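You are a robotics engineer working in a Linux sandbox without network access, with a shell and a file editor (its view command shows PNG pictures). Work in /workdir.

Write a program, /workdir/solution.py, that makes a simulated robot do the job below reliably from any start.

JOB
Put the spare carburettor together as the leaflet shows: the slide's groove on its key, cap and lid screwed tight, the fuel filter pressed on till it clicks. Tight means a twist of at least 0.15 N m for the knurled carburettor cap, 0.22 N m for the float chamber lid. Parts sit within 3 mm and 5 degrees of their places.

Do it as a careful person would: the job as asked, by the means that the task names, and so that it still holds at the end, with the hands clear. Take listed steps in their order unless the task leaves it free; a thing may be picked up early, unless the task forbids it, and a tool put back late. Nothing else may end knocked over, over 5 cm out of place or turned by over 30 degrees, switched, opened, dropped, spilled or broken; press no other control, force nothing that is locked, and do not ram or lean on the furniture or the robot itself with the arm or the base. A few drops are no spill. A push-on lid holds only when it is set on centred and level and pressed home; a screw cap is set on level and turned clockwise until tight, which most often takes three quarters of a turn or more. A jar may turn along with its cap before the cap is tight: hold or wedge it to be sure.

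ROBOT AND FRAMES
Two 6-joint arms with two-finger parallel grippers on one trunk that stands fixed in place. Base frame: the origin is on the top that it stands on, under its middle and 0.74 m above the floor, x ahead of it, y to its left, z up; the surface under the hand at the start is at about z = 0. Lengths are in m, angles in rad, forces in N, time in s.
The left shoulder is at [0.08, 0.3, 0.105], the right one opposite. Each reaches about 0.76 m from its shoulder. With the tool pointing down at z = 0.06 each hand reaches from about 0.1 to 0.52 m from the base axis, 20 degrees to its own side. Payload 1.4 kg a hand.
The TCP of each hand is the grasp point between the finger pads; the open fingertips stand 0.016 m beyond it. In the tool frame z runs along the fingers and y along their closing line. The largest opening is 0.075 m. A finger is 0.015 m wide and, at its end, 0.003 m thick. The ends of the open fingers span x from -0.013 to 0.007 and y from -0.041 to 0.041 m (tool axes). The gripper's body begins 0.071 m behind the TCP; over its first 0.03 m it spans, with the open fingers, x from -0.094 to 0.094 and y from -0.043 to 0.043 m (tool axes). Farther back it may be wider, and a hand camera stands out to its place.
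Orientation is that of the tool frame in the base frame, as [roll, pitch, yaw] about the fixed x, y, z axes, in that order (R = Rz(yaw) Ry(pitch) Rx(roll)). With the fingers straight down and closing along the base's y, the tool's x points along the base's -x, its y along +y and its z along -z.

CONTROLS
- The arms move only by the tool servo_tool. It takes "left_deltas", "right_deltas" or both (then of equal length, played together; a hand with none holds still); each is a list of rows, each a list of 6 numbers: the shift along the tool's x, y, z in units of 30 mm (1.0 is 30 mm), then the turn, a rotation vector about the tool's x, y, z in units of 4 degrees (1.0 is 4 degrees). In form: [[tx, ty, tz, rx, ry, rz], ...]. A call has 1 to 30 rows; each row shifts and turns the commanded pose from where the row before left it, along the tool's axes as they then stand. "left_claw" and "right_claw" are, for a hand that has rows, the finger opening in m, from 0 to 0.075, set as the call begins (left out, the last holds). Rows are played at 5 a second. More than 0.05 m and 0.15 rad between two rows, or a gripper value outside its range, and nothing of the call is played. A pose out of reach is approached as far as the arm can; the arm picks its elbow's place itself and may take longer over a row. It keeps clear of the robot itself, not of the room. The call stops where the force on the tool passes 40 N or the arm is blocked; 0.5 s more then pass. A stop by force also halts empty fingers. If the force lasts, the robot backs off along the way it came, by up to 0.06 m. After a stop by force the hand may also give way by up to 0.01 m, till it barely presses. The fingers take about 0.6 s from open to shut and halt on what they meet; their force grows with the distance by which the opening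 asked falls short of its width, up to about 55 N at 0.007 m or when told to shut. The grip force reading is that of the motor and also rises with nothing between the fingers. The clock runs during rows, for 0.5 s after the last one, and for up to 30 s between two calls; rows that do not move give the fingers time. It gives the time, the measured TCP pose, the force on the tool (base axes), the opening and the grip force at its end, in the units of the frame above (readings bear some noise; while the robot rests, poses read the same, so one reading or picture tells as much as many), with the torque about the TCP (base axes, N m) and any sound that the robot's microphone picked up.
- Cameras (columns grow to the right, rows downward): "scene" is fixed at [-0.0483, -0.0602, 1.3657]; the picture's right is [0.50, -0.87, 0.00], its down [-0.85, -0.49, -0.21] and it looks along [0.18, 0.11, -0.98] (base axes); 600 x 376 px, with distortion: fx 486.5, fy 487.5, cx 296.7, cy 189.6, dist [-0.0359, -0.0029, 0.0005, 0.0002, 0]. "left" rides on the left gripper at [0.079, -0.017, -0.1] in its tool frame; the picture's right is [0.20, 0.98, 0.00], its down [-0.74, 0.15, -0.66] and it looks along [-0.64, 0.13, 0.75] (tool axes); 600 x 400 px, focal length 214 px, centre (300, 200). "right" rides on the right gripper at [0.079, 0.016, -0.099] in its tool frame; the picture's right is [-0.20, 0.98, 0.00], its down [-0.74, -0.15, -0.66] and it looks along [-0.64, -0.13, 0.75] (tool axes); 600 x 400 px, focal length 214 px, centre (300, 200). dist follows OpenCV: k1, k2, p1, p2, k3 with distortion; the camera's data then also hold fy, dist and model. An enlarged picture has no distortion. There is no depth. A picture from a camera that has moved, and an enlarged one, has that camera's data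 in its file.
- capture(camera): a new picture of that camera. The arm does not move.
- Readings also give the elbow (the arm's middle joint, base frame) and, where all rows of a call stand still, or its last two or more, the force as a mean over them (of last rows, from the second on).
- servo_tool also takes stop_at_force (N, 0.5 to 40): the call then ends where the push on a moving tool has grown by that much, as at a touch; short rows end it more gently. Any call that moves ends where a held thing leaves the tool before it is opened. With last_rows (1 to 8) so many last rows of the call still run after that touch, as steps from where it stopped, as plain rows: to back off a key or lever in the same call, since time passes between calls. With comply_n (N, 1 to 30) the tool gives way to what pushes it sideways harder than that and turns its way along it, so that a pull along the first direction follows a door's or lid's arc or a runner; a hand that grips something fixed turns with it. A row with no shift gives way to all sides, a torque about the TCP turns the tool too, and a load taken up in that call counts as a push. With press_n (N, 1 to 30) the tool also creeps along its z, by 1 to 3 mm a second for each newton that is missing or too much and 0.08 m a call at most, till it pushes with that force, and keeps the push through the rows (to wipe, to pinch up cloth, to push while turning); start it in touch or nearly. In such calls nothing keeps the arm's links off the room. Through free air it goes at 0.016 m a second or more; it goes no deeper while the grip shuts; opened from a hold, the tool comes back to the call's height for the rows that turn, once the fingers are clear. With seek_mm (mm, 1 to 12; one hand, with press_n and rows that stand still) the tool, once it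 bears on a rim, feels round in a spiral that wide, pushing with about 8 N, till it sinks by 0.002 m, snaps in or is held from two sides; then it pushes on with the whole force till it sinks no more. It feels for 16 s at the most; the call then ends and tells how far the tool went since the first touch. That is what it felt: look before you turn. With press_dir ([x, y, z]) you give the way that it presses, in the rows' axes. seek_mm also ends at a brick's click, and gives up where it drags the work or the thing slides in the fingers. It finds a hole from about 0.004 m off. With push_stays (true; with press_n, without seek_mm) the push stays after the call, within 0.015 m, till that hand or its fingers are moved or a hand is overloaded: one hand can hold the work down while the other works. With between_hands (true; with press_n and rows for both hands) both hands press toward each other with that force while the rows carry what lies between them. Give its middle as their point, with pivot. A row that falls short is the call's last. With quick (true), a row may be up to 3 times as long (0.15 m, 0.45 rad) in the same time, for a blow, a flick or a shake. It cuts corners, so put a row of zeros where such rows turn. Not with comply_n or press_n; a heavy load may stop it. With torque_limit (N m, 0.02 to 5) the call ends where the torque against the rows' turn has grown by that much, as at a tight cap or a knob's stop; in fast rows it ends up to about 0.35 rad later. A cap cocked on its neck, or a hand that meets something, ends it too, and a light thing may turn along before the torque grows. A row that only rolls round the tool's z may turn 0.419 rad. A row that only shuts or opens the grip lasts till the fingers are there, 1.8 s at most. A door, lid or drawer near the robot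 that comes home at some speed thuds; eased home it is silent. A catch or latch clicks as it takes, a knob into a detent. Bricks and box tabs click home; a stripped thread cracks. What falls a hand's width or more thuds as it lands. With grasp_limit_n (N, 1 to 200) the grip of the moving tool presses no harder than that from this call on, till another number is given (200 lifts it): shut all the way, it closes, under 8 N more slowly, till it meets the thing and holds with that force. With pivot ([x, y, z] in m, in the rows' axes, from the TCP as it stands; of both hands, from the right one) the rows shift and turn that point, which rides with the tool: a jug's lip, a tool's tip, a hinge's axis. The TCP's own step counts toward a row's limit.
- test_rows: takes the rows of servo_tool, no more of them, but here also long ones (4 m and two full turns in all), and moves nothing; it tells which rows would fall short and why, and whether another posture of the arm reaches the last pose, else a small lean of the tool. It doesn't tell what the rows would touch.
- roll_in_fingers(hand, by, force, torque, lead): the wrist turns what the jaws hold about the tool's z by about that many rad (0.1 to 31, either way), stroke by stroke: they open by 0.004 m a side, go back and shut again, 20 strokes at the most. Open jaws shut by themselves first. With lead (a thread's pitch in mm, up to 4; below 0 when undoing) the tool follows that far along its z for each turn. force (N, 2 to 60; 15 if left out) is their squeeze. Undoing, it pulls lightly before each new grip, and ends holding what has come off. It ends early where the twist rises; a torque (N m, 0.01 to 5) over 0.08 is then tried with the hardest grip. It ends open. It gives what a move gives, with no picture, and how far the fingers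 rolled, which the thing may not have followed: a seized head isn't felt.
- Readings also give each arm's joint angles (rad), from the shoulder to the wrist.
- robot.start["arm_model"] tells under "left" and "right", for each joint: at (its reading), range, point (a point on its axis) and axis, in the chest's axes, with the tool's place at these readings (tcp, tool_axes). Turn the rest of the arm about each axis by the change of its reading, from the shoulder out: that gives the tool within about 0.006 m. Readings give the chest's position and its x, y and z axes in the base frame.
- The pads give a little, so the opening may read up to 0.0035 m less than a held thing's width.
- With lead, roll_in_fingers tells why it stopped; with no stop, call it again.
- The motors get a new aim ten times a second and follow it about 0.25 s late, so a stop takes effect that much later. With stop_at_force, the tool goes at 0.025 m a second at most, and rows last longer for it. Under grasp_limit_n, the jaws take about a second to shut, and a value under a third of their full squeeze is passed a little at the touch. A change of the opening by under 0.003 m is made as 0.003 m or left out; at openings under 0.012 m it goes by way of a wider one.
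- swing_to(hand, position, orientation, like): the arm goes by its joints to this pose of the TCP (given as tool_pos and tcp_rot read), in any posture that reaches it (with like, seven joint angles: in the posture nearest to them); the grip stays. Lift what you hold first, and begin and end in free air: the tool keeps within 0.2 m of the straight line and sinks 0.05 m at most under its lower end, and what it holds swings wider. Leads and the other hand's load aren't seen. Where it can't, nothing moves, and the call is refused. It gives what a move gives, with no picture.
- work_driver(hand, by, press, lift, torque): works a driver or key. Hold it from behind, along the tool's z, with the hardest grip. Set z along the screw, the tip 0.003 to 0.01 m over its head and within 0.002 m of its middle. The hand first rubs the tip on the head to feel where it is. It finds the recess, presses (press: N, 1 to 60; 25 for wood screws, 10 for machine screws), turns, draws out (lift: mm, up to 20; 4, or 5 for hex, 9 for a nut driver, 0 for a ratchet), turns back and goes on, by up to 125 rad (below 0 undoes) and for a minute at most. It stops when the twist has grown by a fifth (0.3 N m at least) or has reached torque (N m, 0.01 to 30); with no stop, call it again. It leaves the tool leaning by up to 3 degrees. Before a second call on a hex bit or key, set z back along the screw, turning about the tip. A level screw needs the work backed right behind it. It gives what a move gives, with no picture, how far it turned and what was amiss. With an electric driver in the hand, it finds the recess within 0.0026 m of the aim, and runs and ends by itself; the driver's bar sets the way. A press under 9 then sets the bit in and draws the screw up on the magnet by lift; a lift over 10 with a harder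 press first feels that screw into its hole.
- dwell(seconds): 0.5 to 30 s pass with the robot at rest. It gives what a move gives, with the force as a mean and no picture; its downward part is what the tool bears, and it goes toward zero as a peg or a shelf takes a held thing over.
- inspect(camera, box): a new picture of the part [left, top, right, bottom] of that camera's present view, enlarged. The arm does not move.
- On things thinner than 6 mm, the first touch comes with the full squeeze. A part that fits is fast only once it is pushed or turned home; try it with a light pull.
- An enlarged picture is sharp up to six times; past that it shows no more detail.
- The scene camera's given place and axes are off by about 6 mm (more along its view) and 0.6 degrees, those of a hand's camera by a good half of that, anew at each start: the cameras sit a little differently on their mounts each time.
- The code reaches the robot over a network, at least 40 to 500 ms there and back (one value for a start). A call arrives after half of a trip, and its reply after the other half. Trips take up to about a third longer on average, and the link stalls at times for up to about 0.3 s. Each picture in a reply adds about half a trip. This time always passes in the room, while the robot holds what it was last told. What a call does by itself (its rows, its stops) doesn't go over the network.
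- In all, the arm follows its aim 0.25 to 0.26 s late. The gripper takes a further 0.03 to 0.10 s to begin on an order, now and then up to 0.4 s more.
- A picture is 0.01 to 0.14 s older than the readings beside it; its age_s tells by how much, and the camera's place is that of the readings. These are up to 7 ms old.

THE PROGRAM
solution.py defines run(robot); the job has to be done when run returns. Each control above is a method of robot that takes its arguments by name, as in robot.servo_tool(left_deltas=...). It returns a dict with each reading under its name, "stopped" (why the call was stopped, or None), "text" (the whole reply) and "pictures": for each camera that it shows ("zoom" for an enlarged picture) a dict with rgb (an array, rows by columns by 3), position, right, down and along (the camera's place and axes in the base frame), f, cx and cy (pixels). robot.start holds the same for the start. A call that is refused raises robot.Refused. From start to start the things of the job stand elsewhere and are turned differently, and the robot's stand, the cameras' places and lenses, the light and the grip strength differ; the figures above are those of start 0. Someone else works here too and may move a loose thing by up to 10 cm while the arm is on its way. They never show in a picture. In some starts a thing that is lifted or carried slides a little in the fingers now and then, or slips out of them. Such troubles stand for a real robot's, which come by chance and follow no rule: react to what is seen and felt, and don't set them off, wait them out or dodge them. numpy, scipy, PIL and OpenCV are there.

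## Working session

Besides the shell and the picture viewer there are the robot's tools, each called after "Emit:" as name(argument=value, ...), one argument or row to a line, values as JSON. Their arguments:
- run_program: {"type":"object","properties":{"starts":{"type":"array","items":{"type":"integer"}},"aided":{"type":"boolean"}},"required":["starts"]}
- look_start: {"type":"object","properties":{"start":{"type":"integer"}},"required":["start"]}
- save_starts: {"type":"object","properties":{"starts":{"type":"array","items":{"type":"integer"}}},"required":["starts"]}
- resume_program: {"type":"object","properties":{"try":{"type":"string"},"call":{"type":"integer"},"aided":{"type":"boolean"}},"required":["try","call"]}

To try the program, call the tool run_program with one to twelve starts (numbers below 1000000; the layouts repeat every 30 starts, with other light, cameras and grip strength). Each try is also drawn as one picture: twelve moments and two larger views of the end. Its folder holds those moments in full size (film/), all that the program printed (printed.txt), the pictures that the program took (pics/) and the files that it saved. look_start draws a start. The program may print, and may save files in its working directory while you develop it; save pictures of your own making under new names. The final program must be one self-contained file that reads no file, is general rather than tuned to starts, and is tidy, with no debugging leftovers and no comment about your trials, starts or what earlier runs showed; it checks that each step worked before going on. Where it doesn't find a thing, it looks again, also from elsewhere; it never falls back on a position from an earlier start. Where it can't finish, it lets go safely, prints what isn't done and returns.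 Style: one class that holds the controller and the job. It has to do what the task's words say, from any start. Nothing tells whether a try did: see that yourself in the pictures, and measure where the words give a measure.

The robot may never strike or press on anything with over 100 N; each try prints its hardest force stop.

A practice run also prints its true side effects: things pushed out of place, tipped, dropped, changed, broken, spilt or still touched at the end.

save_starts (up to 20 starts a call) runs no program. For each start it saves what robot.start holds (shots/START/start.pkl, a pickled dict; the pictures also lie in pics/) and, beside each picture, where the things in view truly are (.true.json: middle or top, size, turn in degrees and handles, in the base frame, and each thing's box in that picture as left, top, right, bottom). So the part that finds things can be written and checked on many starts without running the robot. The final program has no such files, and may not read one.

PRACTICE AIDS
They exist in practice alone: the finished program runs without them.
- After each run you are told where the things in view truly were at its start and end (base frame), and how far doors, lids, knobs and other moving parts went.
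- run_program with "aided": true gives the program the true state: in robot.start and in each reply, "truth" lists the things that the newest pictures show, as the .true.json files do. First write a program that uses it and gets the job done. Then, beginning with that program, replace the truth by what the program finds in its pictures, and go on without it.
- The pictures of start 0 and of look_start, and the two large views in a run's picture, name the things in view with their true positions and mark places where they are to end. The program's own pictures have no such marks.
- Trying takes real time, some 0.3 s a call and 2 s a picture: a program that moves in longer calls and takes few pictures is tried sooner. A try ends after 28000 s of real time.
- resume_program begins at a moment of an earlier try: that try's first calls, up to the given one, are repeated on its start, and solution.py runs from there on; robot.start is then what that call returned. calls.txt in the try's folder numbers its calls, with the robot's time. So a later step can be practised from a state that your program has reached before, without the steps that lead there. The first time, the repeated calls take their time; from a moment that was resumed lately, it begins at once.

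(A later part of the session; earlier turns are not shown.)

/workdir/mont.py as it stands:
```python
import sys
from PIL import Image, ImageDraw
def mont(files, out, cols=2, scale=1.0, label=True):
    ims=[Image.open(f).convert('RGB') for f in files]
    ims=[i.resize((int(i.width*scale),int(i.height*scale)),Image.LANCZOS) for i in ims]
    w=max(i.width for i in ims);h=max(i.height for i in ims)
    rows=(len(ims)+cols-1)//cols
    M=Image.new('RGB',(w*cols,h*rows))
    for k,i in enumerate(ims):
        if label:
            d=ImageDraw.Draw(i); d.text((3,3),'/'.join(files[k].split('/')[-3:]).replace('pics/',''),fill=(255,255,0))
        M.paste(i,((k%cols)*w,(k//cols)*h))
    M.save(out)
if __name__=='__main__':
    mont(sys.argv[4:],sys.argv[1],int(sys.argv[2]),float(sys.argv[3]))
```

View /workdir/v/a.png

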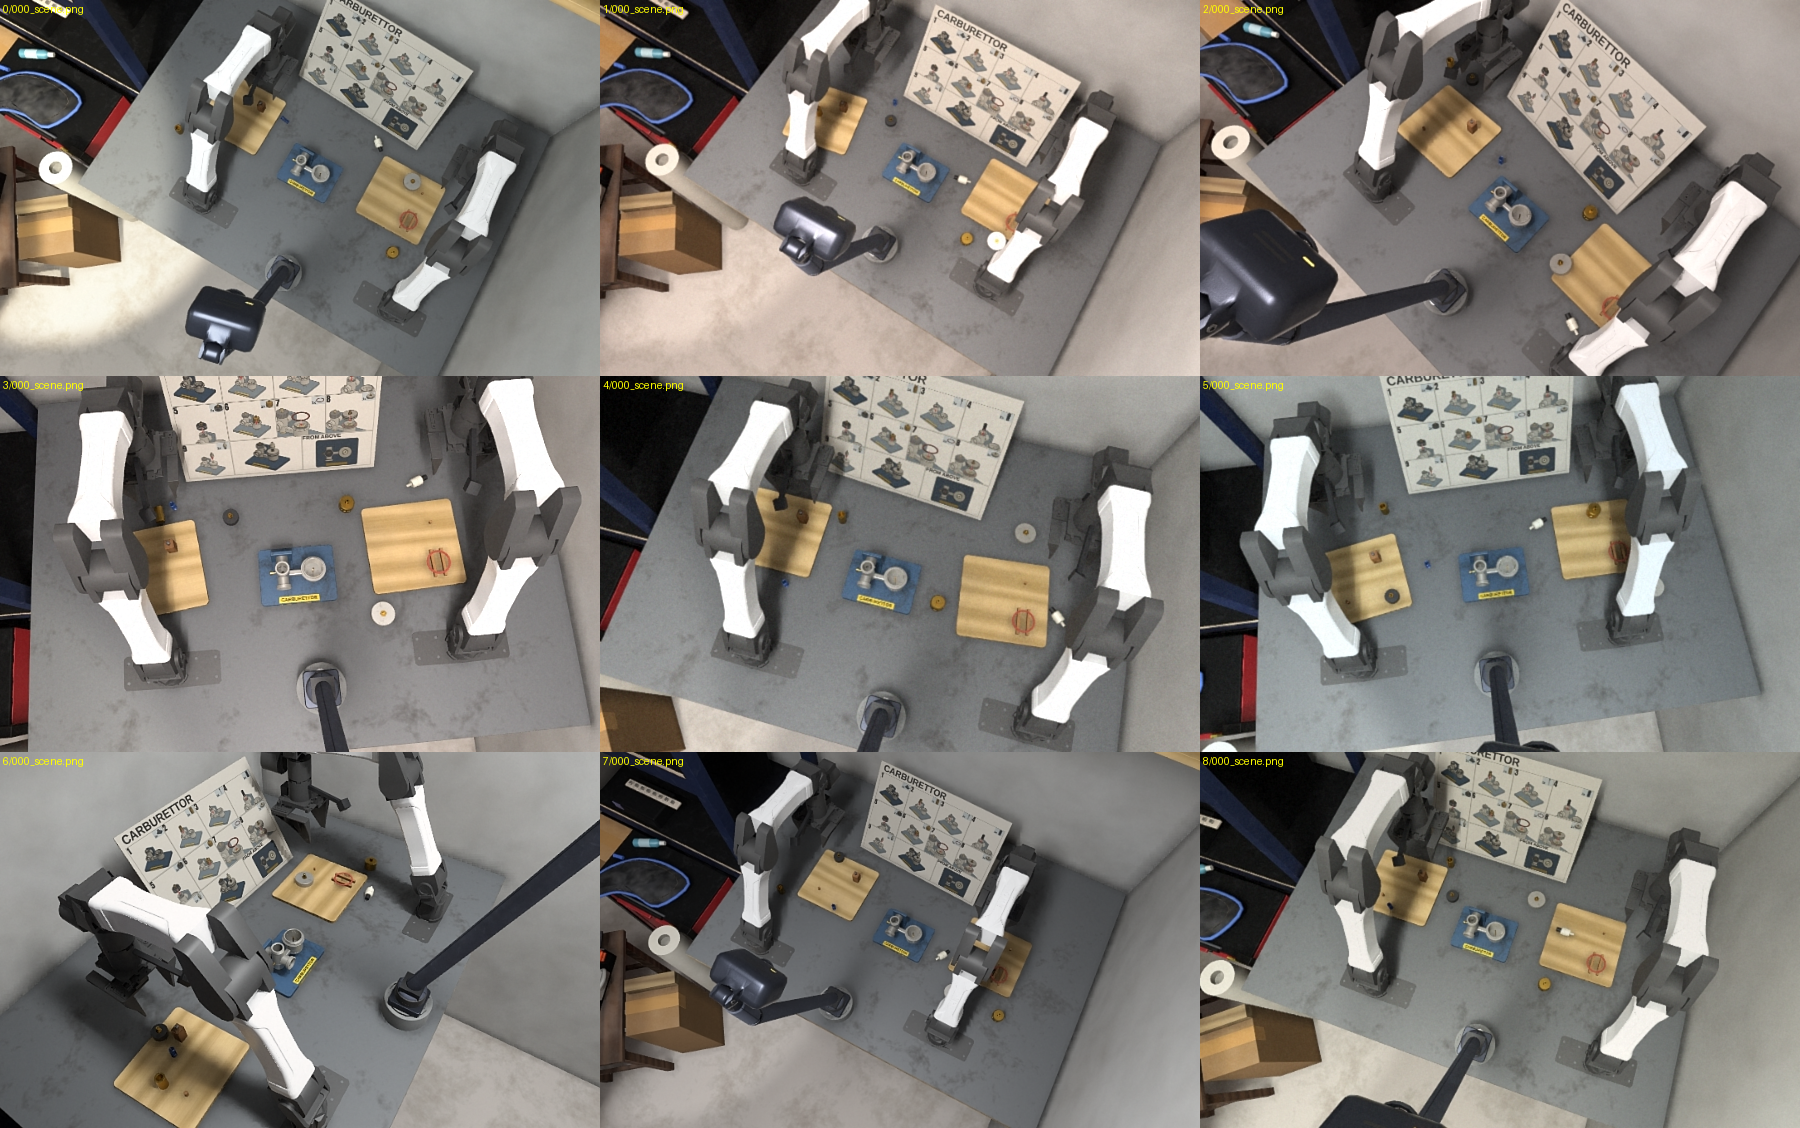

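View /workdir/v/b.png

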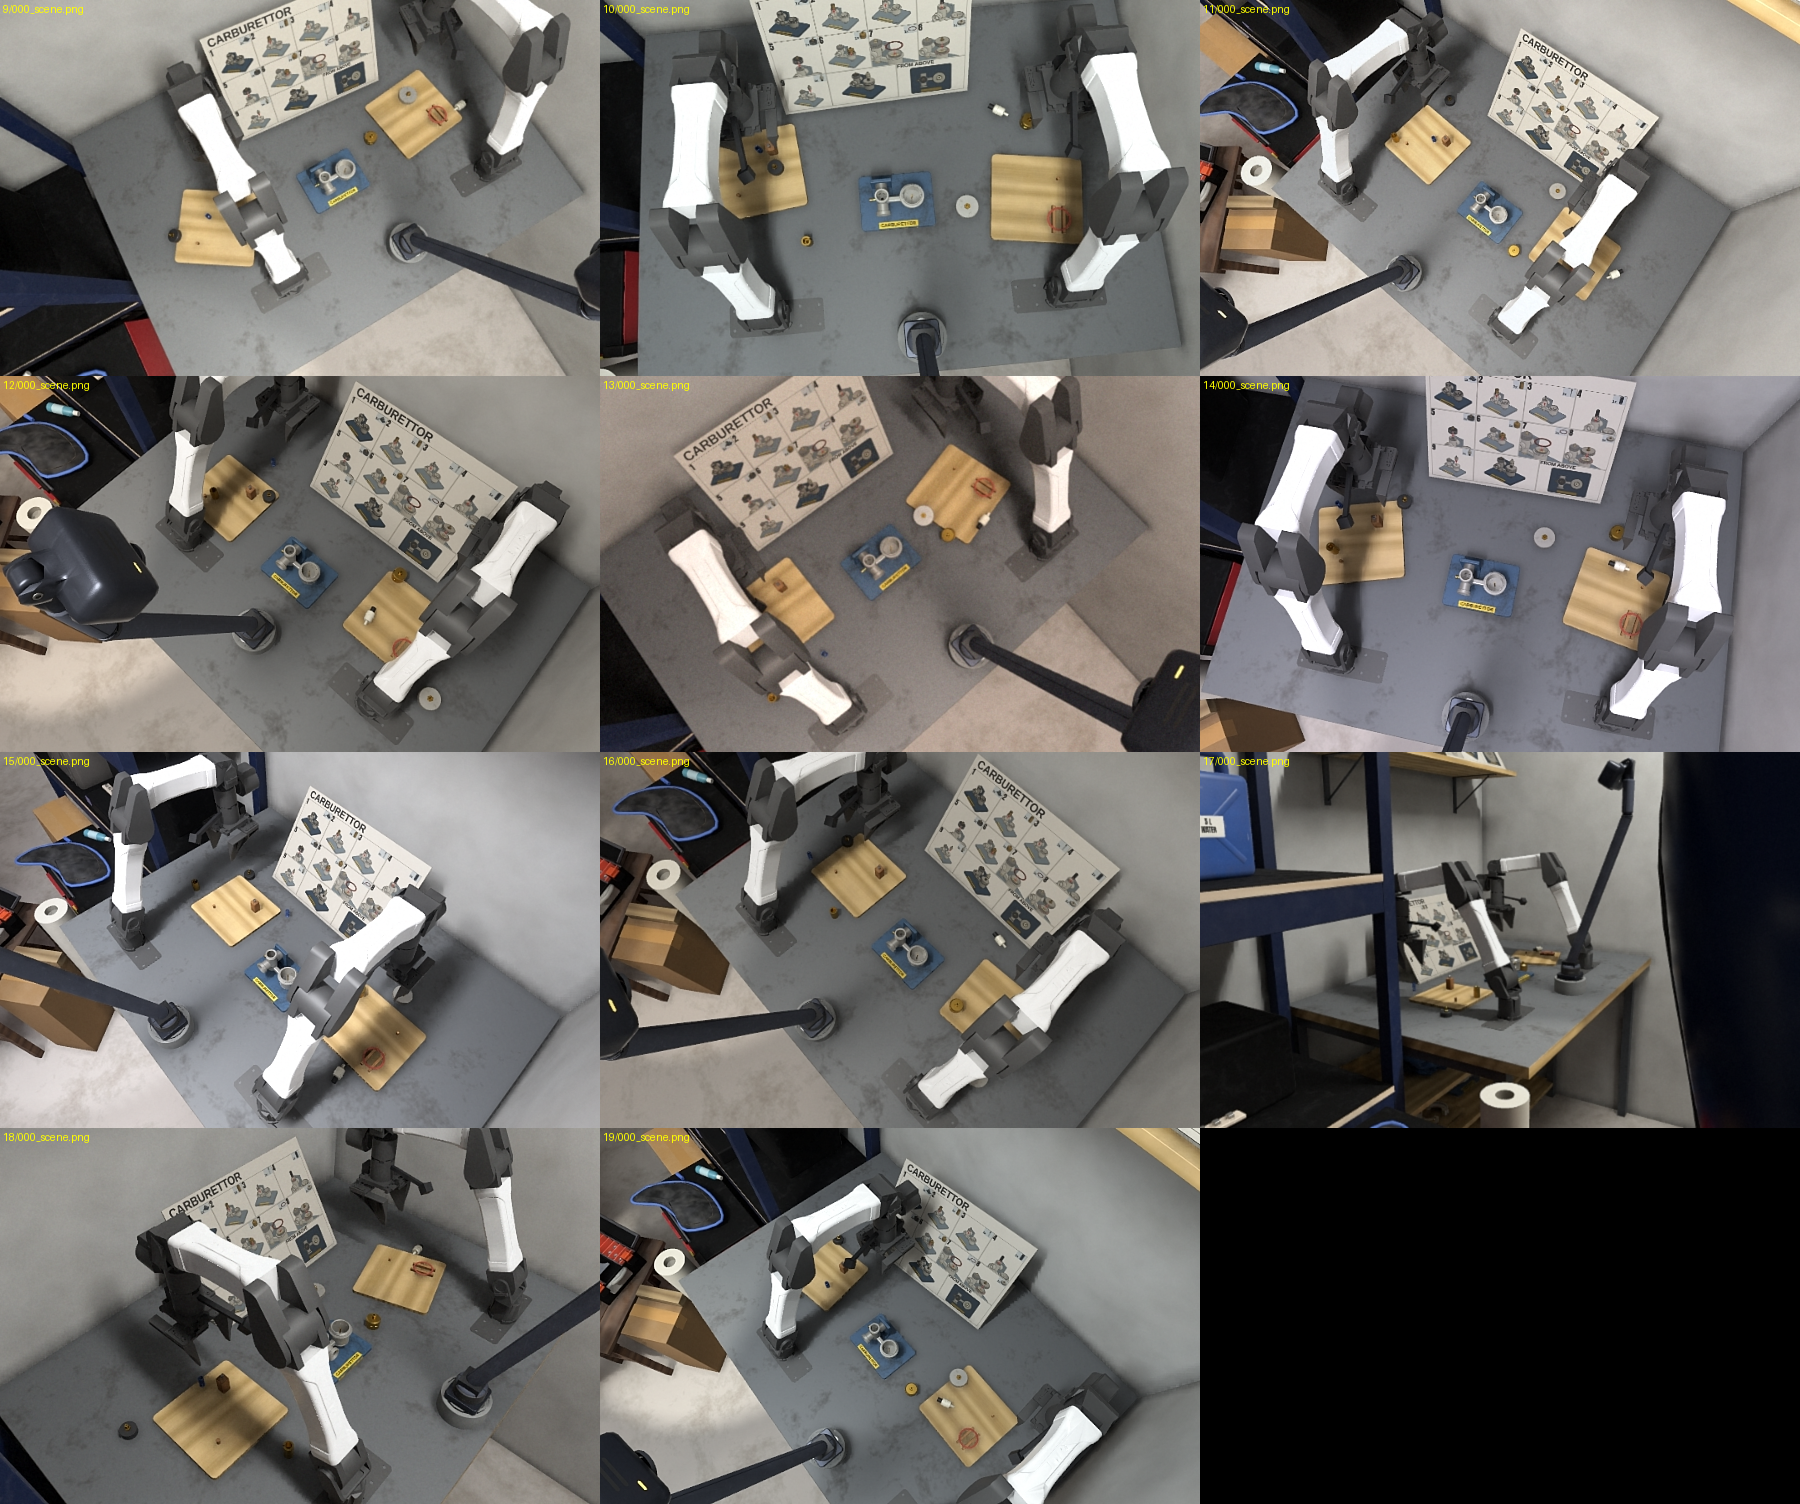

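```bash
cd /workdir
python3 - <<'EOF'
import json,glob,pickle
for s in range(17,20):
    T={}
    for c in ['scene','left','right']:
        for t in json.load(open(f'shots/{s}/pics/000_{c}.true.json'))['things']:
            T[t['name']]=t
    print('---',s)
    for n in sorted(T):
        t=T[n]
        print('   %-26s'%n,t.get('centre'),t.get('yaw'),t.get('tilt'))
for s in range(20):
    d=pickle.load(open(f'shots/{s}/start.pkl','rb'))
    p=d['pictures']
    print(s,d['left_tool_pos'],d['right_tool_pos'],p['left']['f'],p['right']['f'],p['left']['rgb'].shape, p['left'].get('dist'),p['left']['cx'])
EOF
cat > solution.py <<'EOF'
import numpy as np
def run(robot):
    def show(tag,r):
        print(tag, r['time_s'], r['left_tool_pos'], r['left_tcp_rot'], r['left_force'], r['left_joint angles'], r['stopped'], list(r.get('pictures',{})))
    r=robot.servo_tool(left_deltas=[[0]*6]); print(r['text']); show('0',r)
    r=robot.servo_tool(left_deltas=[[0]*6]*3); show('0',r)
    for ax in range(3):
        for sgn in (1,-1):
            for k in range(8):
                row=[0]*6; row[ax]=sgn*2/30
                r=robot.servo_tool(left_deltas=[row]); show(f'{ax} {sgn}',r)
    r=robot.dwell(seconds=2); show('dwell',r); print(r['text'])
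    print(robot.test_rows(left_deltas=[[0,0,-1,0,0,0]]*4)['text'])
    r=robot.capture(camera='left'); print(r['text'], r.keys())
EOF
```

```text
--- 17
   blue work t-shirt          [0.48, 0.186, -0.24] None None
   brass float                [0.245, -0.147, 0.018] 177.0 0
   carburettor leaflet        [0.565, -0.023, 0.133] -90.0 0
   float chamber lid          [0.391, -0.137, 0.013] -37.0 0
   float parts board          [0.283, -0.33, 0.01] -73.0 0
   fuel filter                [0.314, -0.423, 0.019] -161.0 90
   jet needle                 [0.335, 0.197, 0.033] -90.0 0
   knurled carburettor cap    [0.218, 0.381, 0.013] 3.0 0
   slide parts board          [0.295, 0.242, 0.023] -90.0 0
   slide spring               [0.442, 0.248, 0.013] -131.0 0
   spare carburettor          [0.235, -0.023, 0.046] -90.0 0
   throttle slide             [0.214, 0.225, 0.026] -36.0 0
--- 18
   brass float                [0.268, -0.059, 0.018] -75.0 0
   carburettor leaflet        [0.608, -0.019, 0.133] -88.0 0
   float chamber lid          [0.437, -0.048, 0.013] -44.0 0
   float parts board          [0.311, -0.236, 0.01] -73.0 0
   fuel filter                [0.337, -0.352, 0.011] -153.0 86
   jet needle                 [0.385, 0.297, 0.033] -90.0 0
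   knurled carburettor cap    [0.45, 0.488, 0.013] 65.0 0
   red fibre washer           [0.281, -0.293, 0.018] -73.0 0
   slide parts board          [0.345, 0.342, 0.023] -90.0 0
   slide spring               [0.425, 0.322, 0.022] 164.0 0
   spare carburettor          [0.285, 0.077, 0.046] -90.0 0
   throttle slide             [0.189, 0.31, 0.017] 134.0 0
--- 19
   brass float                [0.266, -0.022, 0.018] 94.0 0
   carburettor leaflet        [0.595, 0.21, 0.133] -81.0 0
   float chamber lid          [0.387, -0.081, 0.022] 139.0 0
   float parts board          [0.344, -0.17, 0.01] -91.0 0
   fuel filter                [0.314, -0.109, 0.019] 83.0 90
   jet needle                 [0.346, 0.391, 0.033] -81.0 0
   knurled carburettor cap    [0.398, 0.491, 0.018] -112.0 20
   red fibre washer           [0.298, -0.215, 0.018] -91.0 0
   slide parts board          [0.299, 0.428, 0.023] -81.0 0
   slide spring               [0.274, 0.378, 0.022] 98.0 0
   spare carburettor          [0.285, 0.127, 0.046] -90.0 0
0 [0.3996, 0.2978, 0.117] [0.3991, -0.2977, 0.1305] 214.2 214.2 (400, 600, 3) None 300.0
1 [0.3981, 0.2977, 0.1338] [0.397, -0.2982, 0.1317] 214.2 214.2 (400, 600, 3) None 300.0
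2 [0.3995, 0.2979, 0.119] [0.3971, -0.2981, 0.1311] 214.2 214.2 (400, 600, 3) None 300.0
3 [0.3997, 0.2976, 0.1167] [0.3992, -0.2979, 0.1308] 214.2 214.2 (400, 600, 3) None 300.0
4 [0.3999, 0.2976, 0.1138] [0.3987, -0.2982, 0.1308] 214.2 214.2 (400, 600, 3) None 300.0
5 [0.3966, 0.2982, 0.1227] [0.3997, -0.298, 0.1309] 214.2 214.2 (400, 600, 3) None 300.0
6 [0.3964, 0.2976, 0.1318] [0.3986, -0.2979, 0.1307] 214.2 214.2 (400, 600, 3) None 300.0
7 [0.3988, 0.2983, 0.1256] [0.3974, -0.2979, 0.1307] 214.2 214.2 (400, 600, 3) None 300.0
8 [0.3988, 0.2981, 0.1311] [0.3983, -0.298, 0.1307] 214.2 214.2 (400, 600, 3) None 300.0
9 [0.397, 0.2975, 0.1368] [0.3977, -0.2985, 0.1298] 214.2 214.2 (400, 600, 3) None 300.0
10 [0.3982, 0.298, 0.1347] [0.3969, -0.2982, 0.1311] 214.2 214.2 (400, 600, 3) None 300.0
11 [0.3991, 0.2978, 0.1202] [0.3993, -0.2981, 0.1303] 214.2 214.2 (400, 600, 3) None 300.0
12 [0.3983, 0.2976, 0.1289] [0.3981, -0.2982, 0.1306] 214.2 214.2 (400, 600, 3) None 300.0
13 [0.3993, 0.2982, 0.1212] [0.3991, -0.2978, 0.1309] 214.2 214.2 (400, 600, 3) None 300.0
14 [0.3984, 0.2977, 0.131] [0.3985, -0.2984, 0.1309] 214.2 214.2 (400, 600, 3) None 300.0
15 [0.3979, 0.2975, 0.1357] [0.3972, -0.2976, 0.1308] 214.2 214.2 (400, 600, 3) None 300.0
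16 [0.3995, 0.2982, 0.1161] [0.3991, -0.2977, 0.1309] 214.2 214.2 (400, 600, 3) None 300.0
17 [0.3996, 0.2981, 0.1144] [0.3986, -0.2978, 0.1306] 214.2 214.2 (400, 600, 3) None 300.0
18 [0.3981, 0.2977, 0.1347] [0.3994, -0.2983, 0.1305] 214.2 214.2 (400, 600, 3) None 300.0
19 [0.3983, 0.2977, 0.1319] [0.3976, -0.2981, 0.1311] 214.2 214.2 (400, 600, 3) None 300.0
```

Emit:
run_program(
  starts=[0],
)

```text
start 0: the program ran to its end; ended at 53 s after 53 calls; force stops 0; side effects: none; picture: runs/003_start0/film.png
truly, at the start (base frame, m): spare carburettor middle [0.285, 0.077, 0.046], turned -90.0 degrees; throttle slide middle [0.207, 0.473, 0.017], turned -106.0 degrees; jet needle middle [0.385, 0.297, 0.033], turned -90.0 degrees; slide spring middle [0.391, 0.221, 0.005], turned -11.0 degrees; brass float middle [0.197, -0.235, 0.018], turned -164.0 degrees; red fibre washer middle [0.3, -0.233, 0.018], turned -90.0 degrees; float chamber lid middle [0.405, -0.192, 0.022], turned -144.0 degrees; fuel filter middle [0.461, -0.055, 0.01], turned -133.0 degrees; slide parts board middle [0.345, 0.342, 0.023], turned -90.0 degrees; float parts board middle [0.345, -0.188, 0.01], turned -90.0 degrees; carburettor leaflet middle [0.614, 0.039, 0.133], turned -95.0 degrees
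truly, at the end (base frame, m): spare carburettor middle [0.285, 0.077, 0.046], turned -90.0 degrees; throttle slide middle [0.207, 0.473, 0.017], turned -106.0 degrees; jet needle middle [0.385, 0.297, 0.033], turned -90.0 degrees; slide spring middle [0.391, 0.221, 0.005], turned -11.0 degrees; brass float middle [0.197, -0.235, 0.018], turned -164.0 degrees; red fibre washer middle [0.3, -0.233, 0.018], turned -90.0 degrees; float chamber lid middle [0.405, -0.192, 0.022], turned -144.0 degrees; fuel filter middle [0.461, -0.055, 0.01], turned -133.0 degrees; slide parts board middle [0.345, 0.342, 0.023], turned -90.0 degrees; float parts board middle [0.345, -0.188, 0.01], turned -90.0 degrees; carburettor leaflet middle [0.614, 0.039, 0.133], turned -95.0 degrees
38, 0.002, -3.14] [2.6, -0.7, 0.6] [0.003, 0.429, 0.0, 1.389, 1.321, 1.567, 0.005] None []
2 1 41.4 [0.3989, 0.2976, 0.101] [-3.138, 0.004, 3.142] [2.9, -0.8, 1.1] [0.005, 0.429, 0.0, 1.395, 1.312, 1.567, 0.005] None []
2 -1 42.4 [0.3988, 0.2977, 0.1022] [-3.138, 0.004, 3.142] [0.5, -0.3, -0.3] [0.005, 0.428, 0.0, 1.393, 1.316, 1.567, 0.005] None []
2 -1 43.4 [0.4, 0.2981, 0.1051] [-3.138, 0.009, -3.14] [-2.3, -0.2, -1.8] [0.003, 0.429, 0.0, 1.381, 1.325, 1.567, 0.005] None []
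2 -1 44.3 [0.3997, 0.2976, 0.1067] [-3.138, 0.007, 3.141] [-0.5, 0.0, -0.6] [0.005, 0.428, 0.0, 1.375, 1.332, 1.567, 0.005] None []
2 -1 45.3 [0.3995, 0.2982, 0.108] [-3.138, 0.007, -3.14] [-0.6, 0.1, -1.2] [0.003, 0.428, 0.0, 1.37, 1.337, 1.567, 0.005] None []
2 -1 46.3 [0.3999, 0.298, 0.111] [-3.138, 0.007, -3.14] [-5.6, 0.2, -2.7] [0.003, 0.429, 0.0, 1.356, 1.349, 1.567, 0.005] None []
2 -1 47.3 [0.4003, 0.2978, 0.1133] [-3.138, 0.009, -3.14] [-3.8, 0.3, -1.4] [0.003, 0.429, 0.0, 1.346, 1.358, 1.567, 0.005] None []
2 -1 48.2 [0.3999, 0.2974, 0.1151] [-3.138, 0.009, 3.141] [-1.7, 0.3, -1.4] [0.005, 0.429, 0.0, 1.339, 1.365, 1.567, 0.005] None []
2 -1 49.2 [0.4003, 0.2974, 0.1169] [-3.138, 0.009, 3.141] [-3.2, 0.2, -1.0] [0.005, 0.431, 0.0, 1.33, 1.372, 1.567, 0.005] None []
dwell 52.0 [0.4004, 0.2974, 0.1169] [-3.138, 0.009, 3.141] [-3.3, 0.2, -1.2] [0.005, 0.431, 0.0, 1.328, 1.372, 1.567, 0.005] None []
time_s: 52.0
left_tool_pos: [0.4004, 0.2974, 0.1169]
left_tcp_rot: [-3.138, 0.009, 3.141]
left_force: [-3.3, 0.2, -1.2]
left_mean force: [-2.98, -0.02, -1.21]
left_wrist_torque: [0.01, -0.03, 0.01]
left_finger_gap: 0.075
left_finger_force: 0.0
left_joint angles: [0.005, 0.431, 0.0, 1.328, 1.372, 1.567, 0.005]
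left_elbow: [0.1901, 0.299, 0.3451]
right_tool_pos: [0.3992, -0.2976, 0.1304]
right_tcp_rot: [3.136, 0.005, 3.14]
right_force: [-0.1, -0.3, 0.0]
right_mean force: [-0.2, 0.01, -0.01]
right_wrist_torque: [0.0, 0.04, 0.04]
right_finger_gap: 0.075
right_finger_force: 0.1
right_joint angles: [0.005, 0.435, 0.0, 1.271, 1.431, 1.566, 0.005]
right_elbow: [0.1912, -0.299, 0.345]
chest position: [-0.0001, 0.0002, 0.1051]
chest axes: [[1.0, 0.0, 0.0], [0.0, 1.0, 0.0], [0.0, 0.0, 1.0]]
left hand would fall short: row 2, 3, 4 (row 2: joint 4 at its end (1 is at the shoulder); short by 0.022 m and 0.0 rad; no clear posture reaches the last pose from here; it does with the tool turned by [0.367, -0.367, 0.0] rad about the base axes)
taken dict_keys(['stopped', 'text', 'taken', 'pictures'])
```

```bash
cd /workdir; cat runs/003*/printed.txt
```

```text
time_s: 1.4
left_tool_pos: [0.3997, 0.2976, 0.117]
left_tcp_rot: [-3.138, 0.007, -3.14]
left_force: [0.2, -0.4, 0.8]
left_mean force: [-0.04, -0.12, 0.27]
left_wrist_torque: [0.05, 0.0, 0.0]
left_finger_gap: 0.075
left_finger_force: 0.1
left_joint angles: [0.005, 0.431, 0.0, 1.33, 1.375, 1.567, 0.005]
left_elbow: [0.1899, 0.2991, 0.3451]
right_tool_pos: [0.3991, -0.2975, 0.1305]
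right_tcp_rot: [3.136, 0.005, 3.14]
right_force: [-0.1, 0.4, -0.4]
right_mean force: [-0.49, 0.1, 0.02]
right_wrist_torque: [-0.01, 0.01, 0.03]
right_finger_gap: 0.075
right_finger_force: 0.1
right_joint angles: [0.005, 0.435, 0.0, 1.271, 1.431, 1.566, 0.005]
right_elbow: [0.1912, -0.299, 0.345]
left joints allow a turn about the tool's z of: [2.094, -2.094]
chest position: [-0.0001, 0.0002, 0.1051]
chest axes: [[1.0, 0.0, 0.0], [0.0, 1.0, 0.0], [0.0, 0.0, 1.0]]
0 1.4 [0.3997, 0.2976, 0.117] [-3.138, 0.007, -3.14] [0.2, -0.4, 0.8] [0.005, 0.431, 0.0, 1.33, 1.375, 1.567, 0.005] None []
0 2.8 [0.3997, 0.2976, 0.117] [-3.138, 0.007, -3.14] [-0.1, -0.6, 1.3] [0.005, 0.431, 0.0, 1.33, 1.375, 1.567, 0.005] None []
0 1 3.7 [0.3972, 0.2973, 0.1167] [-3.138, 0.003, -3.142] [4.2, -0.1, 1.8] [0.005, 0.424, 0.0, 1.342, 1.374, 1.567, 0.007] None []
0 1 4.7 [0.3954, 0.2971, 0.1172] [-3.138, 0.003, -3.142] [6.0, -0.9, 1.4] [0.007, 0.415, 0.0, 1.353, 1.37, 1.567, 0.007] None []
0 1 5.7 [0.3928, 0.2983, 0.1164] [-3.138, 0.001, -3.14] [3.4, -0.6, 1.3] [0.003, 0.407, 0.0, 1.368, 1.365, 1.567, 0.005] None []
0 1 6.6 [0.3908, 0.2979, 0.1166] [-3.138, 0.003, -3.14] [3.4, 0.0, 1.0] [0.003, 0.396, 0.0, 1.381, 1.361, 1.567, 0.005] None []
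0 1 7.6 [0.3888, 0.2975, 0.1163] [-3.138, 0.001, -3.142] [4.1, 0.5, 0.0] [0.005, 0.389, 0.0, 1.391, 1.358, 1.567, 0.007] None []
0 1 8.6 [0.387, 0.2976, 0.1164] [-3.138, 0.001, -3.14] [3.6, -0.1, 0.3] [0.005, 0.382, 0.0, 1.403, 1.354, 1.567, 0.005] None []
0 1 9.5 [0.3856, 0.2976, 0.1169] [-3.138, 0.003, -3.14] [1.8, -0.5, 1.4] [0.005, 0.374, 0.0, 1.41, 1.353, 1.567, 0.005] None []
0 1 10.5 [0.3834, 0.2978, 0.1164] [-3.138, 0.001, -3.14] [3.4, 0.5, 0.9] [0.005, 0.367, 0.0, 1.422, 1.351, 1.567, 0.005] None []
0 -1 11.5 [0.3854, 0.2977, 0.1175] [-3.138, 0.007, -3.14] [-2.8, -0.8, -1.7] [0.005, 0.37, 0.0, 1.414, 1.351, 1.567, 0.005] None []
0 -1 12.4 [0.3879, 0.298, 0.1176] [-3.138, 0.008, -3.14] [-3.5, -0.2, -1.3] [0.003, 0.38, 0.0, 1.4, 1.354, 1.567, 0.005] None []
0 -1 13.4 [0.3893, 0.2982, 0.1177] [-3.138, 0.008, -3.14] [-2.7, 0.2, -0.7] [0.003, 0.384, 0.0, 1.393, 1.356, 1.567, 0.005] None []
0 -1 14.4 [0.3923, 0.298, 0.118] [-3.138, 0.011, -3.14] [-2.8, -0.4, -2.1] [0.003, 0.396, 0.0, 1.375, 1.361, 1.567, 0.005] None []
0 -1 15.3 [0.3943, 0.2978, 0.1177] [-3.138, 0.009, 3.141] [-4.7, -0.3, -1.9] [0.005, 0.405, 0.0, 1.361, 1.365, 1.567, 0.005] None []
0 -1 16.3 [0.396, 0.2979, 0.1181] [-3.138, 0.011, -3.14] [-3.3, 0.2, -0.8] [0.003, 0.412, 0.0, 1.353, 1.367, 1.567, 0.005] None []
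0 -1 17.3 [0.398, 0.2978, 0.1173] [-3.138, 0.009, -3.14] [-6.4, 0.9, -3.3] [0.005, 0.421, 0.0, 1.342, 1.37, 1.567, 0.005] None []
0 -1 18.2 [0.4001, 0.2975, 0.1173] [-3.138, 0.009, 3.141] [-4.3, 0.0, -1.7] [0.005, 0.429, 0.0, 1.328, 1.374, 1.567, 0.005] None []
1 1 19.2 [0.4004, 0.2987, 0.1176] [-3.138, 0.011, -3.14] [-3.6, -0.2, -1.2] [0.002, 0.429, 0.0, 1.328, 1.374, 1.567, 0.005] None []
1 1 20.2 [0.4002, 0.3013, 0.1168] [-3.138, 0.009, -3.138] [1.9, -0.4, 0.8] [-0.005, 0.431, 0.0, 1.33, 1.374, 1.567, -0.002] None []
1 1 21.1 [0.4001, 0.3034, 0.1168] [-3.138, 0.007, -3.138] [-1.8, -0.8, -0.8] [-0.01, 0.431, 0.0, 1.33, 1.374, 1.567, -0.007] None []
1 1 22.1 [0.4002, 0.3054, 0.1169] [-3.14, 0.009, -3.138] [3.6, -0.6, 1.4] [-0.016, 0.431, 0.0, 1.33, 1.372, 1.567, -0.012] None []
1 1 23.1 [0.4002, 0.3074, 0.1169] [-3.14, 0.007, -3.138] [-2.7, -0.6, -0.7] [-0.021, 0.433, 0.0, 1.33, 1.374, 1.567, -0.017] None []
1 1 24.0 [0.3996, 0.309, 0.1161] [-3.14, 0.005, -3.138] [1.2, 0.8, 0.2] [-0.024, 0.431, 0.0, 1.332, 1.374, 1.567, -0.021] None []
1 1 25.0 [0.3993, 0.3115, 0.1164] [-3.14, 0.005, -3.138] [6.8, -0.6, 1.3] [-0.031, 0.429, 0.0, 1.333, 1.372, 1.569, -0.028] None []
1 1 25.9 [0.3991, 0.3136, 0.1166] [-3.14, 0.005, -3.138] [2.5, -0.2, 0.8] [-0.037, 0.429, 0.0, 1.333, 1.374, 1.569, -0.033] None []
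1 -1 26.9 [0.3982, 0.3124, 0.1163] [-3.14, 0.002, -3.14] [-0.9, -0.3, -1.1] [-0.033, 0.429, 0.0, 1.335, 1.374, 1.569, -0.033] None []
1 -1 27.9 [0.3985, 0.3105, 0.1168] [-3.14, 0.005, -3.141] [2.0, 0.2, 0.4] [-0.03, 0.428, 0.0, 1.335, 1.374, 1.569, -0.03] None []
1 -1 28.9 [0.3996, 0.3087, 0.1176] [-3.14, 0.009, 3.141] [-3.5, 0.3, -0.8] [-0.024, 0.429, 0.0, 1.328, 1.375, 1.569, -0.024] None []
1 -1 29.8 [0.3991, 0.3058, 0.1165] [-3.14, 0.005, 3.142] [1.1, -0.3, 0.2] [-0.016, 0.429, 0.0, 1.335, 1.374, 1.567, -0.016] None []
1 -1 30.8 [0.3993, 0.304, 0.1166] [-3.138, 0.005, 3.142] [-2.0, 0.3, -0.8] [-0.01, 0.429, 0.0, 1.333, 1.374, 1.567, -0.01] None []
1 -1 31.8 [0.3988, 0.3022, 0.1164] [-3.138, 0.004, 3.142] [2.8, -0.1, 0.0] [-0.007, 0.429, 0.0, 1.335, 1.374, 1.567, -0.007] None []
1 -1 32.7 [0.3994, 0.3007, 0.117] [-3.138, 0.007, -3.141] [-2.5, 0.3, -1.4] [-0.003, 0.429, 0.0, 1.33, 1.375, 1.567, -0.003] None []
1 -1 33.7 [0.3989, 0.2981, 0.1166] [-3.138, 0.005, 3.14] [-0.9, 0.1, -1.0] [0.003, 0.429, 0.0, 1.333, 1.374, 1.567, 0.003] None []
2 1 34.7 [0.3989, 0.2978, 0.1152] [-3.138, 0.004, 3.141] [-2.0, -0.2, 0.2] [0.005, 0.429, 0.0, 1.339, 1.368, 1.567, 0.003] None []
2 1 35.6 [0.3991, 0.2976, 0.1129] [-3.138, 0.005, 3.141] [4.1, 0.3, 1.6] [0.005, 0.429, 0.0, 1.349, 1.36, 1.567, 0.005] None []
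2 1 36.6 [0.3994, 0.2973, 0.1118] [-3.138, 0.005, 3.141] [1.9, 0.9, 1.4] [0.005, 0.429, 0.0, 1.353, 1.354, 1.567, 0.005] None []
2 1 37.6 [0.3987, 0.2976, 0.1087] [-3.138, 0.004, 3.141] [2.8, -0.4, 1.3] [0.005, 0.429, 0.0, 1.365, 1.344, 1.567, 0.005] None []
2 1 38.5 [0.3996, 0.2974, 0.1077] [-3.138, 0.005, 3.141] [4.5, 0.0, 1.4] [0.005, 0.429, 0.0, 1.368, 1.339, 1.567, 0.005] None []
2 1 39.5 [0.3995, 0.298, 0.1049] [-3.138, 0.006, -3.14] [3.3, -0.8, 1.4] [0.003, 0.429, 0.0, 1.379, 1.328, 1.567, 0.005] None []
2 1 40.5 [0.3988, 0.2979, 0.1029] [-3.138, 0.002, -3.14] [2.6, -0.7, 0.6] [0.003, 0.429, 0.0, 1.389, 1.321, 1.567, 0.005] None []
2 1 41.4 [0.3989, 0.2976, 0.101] [-3.138, 0.004, 3.142] [2.9, -0.8, 1.1] [0.005, 0.429, 0.0, 1.395, 1.312, 1.567, 0.005] None []
2 -1 42.4 [0.3988, 0.2977, 0.1022] [-3.138, 0.004, 3.142] [0.5, -0.3, -0.3] [0.005, 0.428, 0.0, 1.393, 1.316, 1.567, 0.005] None []
2 -1 43.4 [0.4, 0.2981, 0.1051] [-3.138, 0.009, -3.14] [-2.3, -0.2, -1.8] [0.003, 0.429, 0.0, 1.381, 1.325, 1.567, 0.005] None []
2 -1 44.3 [0.3997, 0.2976, 0.1067] [-3.138, 0.007, 3.141] [-0.5, 0.0, -0.6] [0.005, 0.428, 0.0, 1.375, 1.332, 1.567, 0.005] None []
2 -1 45.3 [0.3995, 0.2982, 0.108] [-3.138, 0.007, -3.14] [-0.6, 0.1, -1.2] [0.003, 0.428, 0.0, 1.37, 1.337, 1.567, 0.005] None []
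2 -1 46.3 [0.3999, 0.298, 0.111] [-3.138, 0.007, -3.14] [-5.6, 0.2, -2.7] [0.003, 0.429, 0.0, 1.356, 1.349, 1.567, 0.005] None []
2 -1 47.3 [0.4003, 0.2978, 0.1133] [-3.138, 0.009, -3.14] [-3.8, 0.3, -1.4] [0.003, 0.429, 0.0, 1.346, 1.358, 1.567, 0.005] None []
2 -1 48.2 [0.3999, 0.2974, 0.1151] [-3.138, 0.009, 3.141] [-1.7, 0.3, -1.4] [0.005, 0.429, 0.0, 1.339, 1.365, 1.567, 0.005] None []
2 -1 49.2 [0.4003, 0.2974, 0.1169] [-3.138, 0.009, 3.141] [-3.2, 0.2, -1.0] [0.005, 0.431, 0.0, 1.33, 1.372, 1.567, 0.005] None []
dwell 52.0 [0.4004, 0.2974, 0.1169] [-3.138, 0.009, 3.141] [-3.3, 0.2, -1.2] [0.005, 0.431, 0.0, 1.328, 1.372, 1.567, 0.005] None []
time_s: 52.0
left_tool_pos: [0.4004, 0.2974, 0.1169]
left_tcp_rot: [-3.138, 0.009, 3.141]
left_force: [-3.3, 0.2, -1.2]
left_mean force: [-2.98, -0.02, -1.21]
left_wrist_torque: [0.01, -0.03, 0.01]
left_finger_gap: 0.075
left_finger_force: 0.0
left_joint angles: [0.005, 0.431, 0.0, 1.328, 1.372, 1.567, 0.005]
left_elbow: [0.1901, 0.299, 0.3451]
right_tool_pos: [0.3992, -0.2976, 0.1304]
right_tcp_rot: [3.136, 0.005, 3.14]
right_force: [-0.1, -0.3, 0.0]
right_mean force: [-0.2, 0.01, -0.01]
right_wrist_torque: [0.0, 0.04, 0.04]
right_finger_gap: 0.075
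right_finger_force: 0.1
right_joint angles: [0.005, 0.435, 0.0, 1.271, 1.431, 1.566, 0.005]
right_elbow: [0.1912, -0.299, 0.345]
chest position: [-0.0001, 0.0002, 0.1051]
chest axes: [[1.0, 0.0, 0.0], [0.0, 1.0, 0.0], [0.0, 0.0, 1.0]]
left hand would fall short: row 2, 3, 4 (row 2: joint 4 at its end (1 is at the shoulder); short by 0.022 m and 0.0 rad; no clear posture reaches the last pose from here; it does with the tool turned by [0.367, -0.367, 0.0] rad about the base axes)
taken dict_keys(['stopped', 'text', 'taken', 'pictures'])
```

```bash
cd /workdir; cat > kin.py <<'EOF'
import numpy as np
from scipy.spatial.transform import Rotation as Rot
def rv(v): return Rot.from_rotvec(v).as_matrix()
def logr(R): return Rot.from_matrix(R).as_rotvec()
def pose(R=None,p=None):
    T=np.eye(4)
    if R is not None: T[:3,:3]=R
    if p is not None: T[:3,3]=p
    return T
def inv(T): return pose(T[:3,:3].T,-T[:3,:3].T@T[:3,3])
DOWN=np.diag([-1.,1,-1])
J=[0,1,3,4,5,6]
class Kin:
    def __init__(s,model,chest):
        s.at=np.array(model['at'])[J]; s.rng=np.array(model['range'])[J]
        s.pt=np.array(model['point'])[J]+chest; s.ax=np.array(model['axis'],float)[J]
        s.ax/=np.linalg.norm(s.ax,axis=1)[:,None]
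        R=Rot.from_matrix(np.array(model['tool_axes']).T).as_matrix()
        s.T0=pose(R,np.array(model['tcp'])+chest)
    def fk(s,q,jac=False):
        T=np.eye(4); A=[];P=[]
        for k in range(6):
            A.append(T[:3,:3]@s.ax[k]); P.append(T[:3,:3]@s.pt[k]+T[:3,3])
            R=rv(s.ax[k]*(q[k]-s.at[k])); T=T@pose(R,s.pt[k]-R@s.pt[k])
        T=T@s.T0
        if not jac: return T
        A=np.array(A);P=np.array(P)
        return T,np.vstack([np.cross(A,T[:3,3]-P).T,A.T]),P
    def ik(s,T,q0=None,n=30):
        q=np.array(s.at if q0 is None else q0,float)
        for _ in range(n):
            F,Jm,_=s.fk(q,True)
            e=np.r_[T[:3,3]-F[:3,3],logr(T[:3,:3]@F[:3,:3].T)]
            if np.abs(e).max()<1e-5: break
            d=np.linalg.solve(Jm.T@Jm+1e-5*np.eye(6),Jm.T@e)
            q+=d*min(1,0.4/np.abs(d).max())
        return q,np.abs(e).max()
    def margin(s,T,q0=None):
        q,e=s.ik(T,q0)
        return -9 if e>1e-3 else min((q-s.rng[:,0]).min(),(s.rng[:,1]-q).min())
EOF
python3 - <<'EOF'
from kin import *
import pickle
d=pickle.load(open('shots/0/start.pkl','rb'))
k=Kin(d['arm_model']['left'],np.array(d['chest position']))
print('max z of vertical tool (margin 0.02) vs radius, roll 0/60/90/-90')
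for r in np.arange(0.08,0.56,0.04):
    out=[]
    for roll in (0,60,90,115):
        zs=[z for z in np.arange(0.0,0.25,0.004) if k.margin(pose(rv([0,0,np.radians(roll)])@DOWN,[0.06+r,0.3,z]))>0.02]
        out.append((round(min(zs),3),round(max(zs),3)) if zs else None)
    for tilt in (10,20,30,45,60,90):
        zs=[z for z in np.arange(0.0,0.45,0.01) if k.margin(pose(rv([0,-np.radians(tilt),0])@DOWN,[0.06+r,0.3,z]))>0.02]
        out.append((round(min(zs),2),round(max(zs),2)) if zs else None)
    print(round(r,2),[None if o is None else '%.3f-%.3f'%o for o in out])
EOF
```

```text
max z of vertical tool (margin 0.02) vs radius, roll 0/60/90/-90
0.08 ['0.000-0.132', '0.000-0.120', '0.000-0.104', '0.000-0.088', '0.000-0.140', '0.000-0.160', '0.000-0.190', '0.100-0.250', '0.180-0.340', '0.320-0.440']
0.12 ['0.000-0.152', '0.000-0.144', '0.000-0.132', '0.000-0.120', '0.000-0.170', '0.000-0.200', '0.000-0.230', '0.040-0.300', '0.150-0.380', '0.300-0.440']
0.16 ['0.000-0.164', '0.000-0.160', '0.000-0.152', '0.000-0.144', '0.000-0.190', '0.000-0.220', '0.000-0.260', '0.000-0.330', '0.090-0.410', '0.270-0.440']
0.2 ['0.000-0.172', '0.000-0.168', '0.000-0.164', '0.000-0.160', '0.000-0.200', '0.000-0.240', '0.000-0.280', '0.000-0.350', '0.040-0.430', '0.230-0.440']
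0.24 ['0.000-0.172', '0.000-0.172', '0.000-0.172', '0.000-0.168', '0.000-0.210', '0.000-0.250', '0.000-0.290', '0.000-0.360', '0.040-0.440', '0.150-0.440']
0.28 ['0.000-0.168', '0.000-0.172', '0.000-0.172', '0.000-0.172', '0.000-0.210', '0.000-0.250', '0.000-0.300', '0.000-0.370', '0.000-0.440', '0.150-0.440']
0.32 ['0.000-0.156', '0.000-0.164', '0.000-0.168', '0.000-0.172', '0.000-0.200', '0.000-0.250', '0.000-0.300', '0.000-0.370', '0.000-0.440', '0.130-0.440']
0.36 ['0.000-0.136', '0.000-0.148', '0.000-0.156', '0.000-0.164', '0.000-0.190', '0.000-0.240', '0.000-0.290', '0.000-0.360', '0.000-0.430', '0.090-0.440']
0.4 ['0.000-0.104', '0.000-0.124', '0.000-0.136', '0.000-0.148', '0.000-0.160', '0.000-0.220', '0.000-0.280', '0.000-0.350', '0.000-0.420', '0.080-0.440']
0.44 ['0.000-0.060', '0.000-0.088', '0.000-0.108', '0.000-0.124', '0.000-0.130', '0.000-0.200', '0.000-0.250', '0.000-0.330', '0.000-0.400', '0.070-0.440']
0.48 [None, '0.000-0.028', '0.000-0.064', '0.000-0.088', '0.000-0.080', '0.000-0.160', '0.000-0.220', '0.000-0.300', '0.000-0.380', '0.040-0.440']
0.52 [None, None, None, '0.000-0.028', None, '0.000-0.100', '0.000-0.170', '0.000-0.270', '0.000-0.350', '0.010-0.440']
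```

```bash
cd /workdir; cat > base0.py <<'EOF'
import pickle
class Base:
    def __init__(s,robot):
        s.robot=robot; st=robot.start; s.r=st; s.log=[]
        s.kin={h:Kin(st['arm_model'][h],np.array(st['chest position'])) for h in('left','right')}
        s.cmd={h:s.read(h) for h in s.kin}
        s.truth={t['name']:t for t in st.get('truth',[])}
    def read(s,h):
        return pose(Rot.from_euler('xyz',s.r[h+'_tcp_rot']).as_matrix(),s.r[h+'_tool_pos'])
    def q(s,h): return np.array(s.r[h+'_joint angles'])[J]
    def rows(s,A,B,step=0.03,turn=0.13):
        w=logr(B[:3,:3]@A[:3,:3].T); d=B[:3,3]-A[:3,3]
        n=max(1,int(np.ceil(max(np.linalg.norm(d)/step,np.linalg.norm(w)/turn))))
        out=[];P=A
        for k in range(1,n+1):
            Q=pose(rv(w*k/n)@A[:3,:3],A[:3,3]+d*k/n); D=inv(P)@Q
            out.append([float(x) for x in np.r_[D[:3,3]/0.03,logr(D[:3,:3])/np.radians(4)]]);P=Q
        return out
    def move(s,h,T,claw=None,step=0.03,turn=0.13,wait=1,**kw):
        rows=s.rows(s.cmd[h],T,step,turn)+[[0.]*6]*wait
        if claw is not None: kw[h+'_claw']=claw
        for i in range(0,len(rows),30):
            s.r=s.robot.servo_tool(**{h+'_deltas':rows[i:i+30]},**kw)
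            if s.r['stopped']:
                print('stopped',s.r['stopped']); s.cmd[h]=s.read(h); return False
        s.cmd[h]=T.copy(); return True
    def shot(s,h,box=None,tag=''):
        r=s.robot.capture(camera=h) if box is None else s.robot.inspect(camera=h,box=[int(round(b)) for b in box])
        p=r['pictures'][h if box is None else 'zoom']
        s.log.append(dict(tag=tag,hand=h,pic=p,box=box,r={k:v for k,v in s.r.items() if k not in('pictures','text')},cmd={k:v.copy() for k,v in s.cmd.items()},truth=r.get('truth')))
        return p
    def zoom(s,h,P,half,tag=''):
        c=np.array({'left':[0.079,-0.017,-0.1],'right':[0.079,0.016,-0.099]}[h])
        p0=s.robot.start['pictures'][h]; T0=pose(Rot.from_euler('xyz',s.robot.start[h+'_tcp_rot']).as_matrix(),s.robot.start[h+'_tool_pos'])
        C=s.read(h)@inv(T0)@pose(np.array([p0['right'],p0['down'],p0['along']]).T,p0['position'])
        x=(inv(C)@np.r_[P,1])[:3]; u=300+214.2*x[0]/x[2]; v=200+214.2*x[1]/x[2]
        u=np.clip(u,half*1.5,600-half*1.5); v=np.clip(v,half,400-half)
        return s.shot(h,[u-half*1.5,v-half,u+half*1.5,v+half],tag)
    def save(s): pickle.dump(s.log,open('log.pkl','wb'))
def tool(p,yaw=0,tilt=0,side=0):
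    return pose(rv([0,0,np.radians(yaw)])@rv([0,-np.radians(tilt),0])@rv([np.radians(side),0,0])@DOWN,p)
EOF
cat > e1.py <<'EOF'
def run(robot):
    b=Base(robot); c=np.array(b.truth['spare carburettor']['centre']); c[2]=0
    h='left'
    def see(T,tag,targets):
        m=b.kin[h].margin(T)
        if m<0.01: print('skip',tag,m); return
        b.move(h,T); print(tag,np.round(m,2),np.round(1e3*(b.read(h)[:3,3]-T[:3,3]),1),np.round(np.degrees(logr(b.read(h)[:3,:3]@T[:3,:3].T)),2))
        b.shot(h,None,tag)
        for P,half in targets: b.zoom(h,P,half,tag)
    tw=c+[0,0.035,0.07]; fc=c+[0,-0.03,0.05]
    b.move(h,tool([0.33,0.27,0.15],-20))
    see(tool(c+[0.04,0.03,0.145],-30),'a',[(tw,60),(fc,60)])
    see(tool(c+[0.06,0.03,0.145],0),'b',[(tw,60),(fc,60)])
    see(tool(c+[0.0,0.035,0.145],0),'c',[(tw,50),(fc,50)])
    see(tool(c+[0.0,0.035,0.145],-45),'d',[(tw,50),(fc,50)])
    see(tool(c+[0.0,0.035,0.145],-90),'e',[(tw,50),(fc,50)])
    see(tool(c+[0.0,-0.05,0.135],-90),'f',[(tw,60),(fc,60)])
    see(tool(c+[-0.02,0.0,0.145],-140),'g',[(tw,60),(fc,60)])
    see(tool(c+[0.0,0.035,0.145],-45),'d2',[])
    see(tool(c+[0.02,0.06,0.145],50),'h',[(tw,60),(fc,60)])
    see(tool(c+[-0.08,0.08,0.12],-20),'i',[(tw,50),(fc,50)])
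    b.save()
EOF
cat kin.py base0.py e1.py > solution.py
```

```text
(no output)
```

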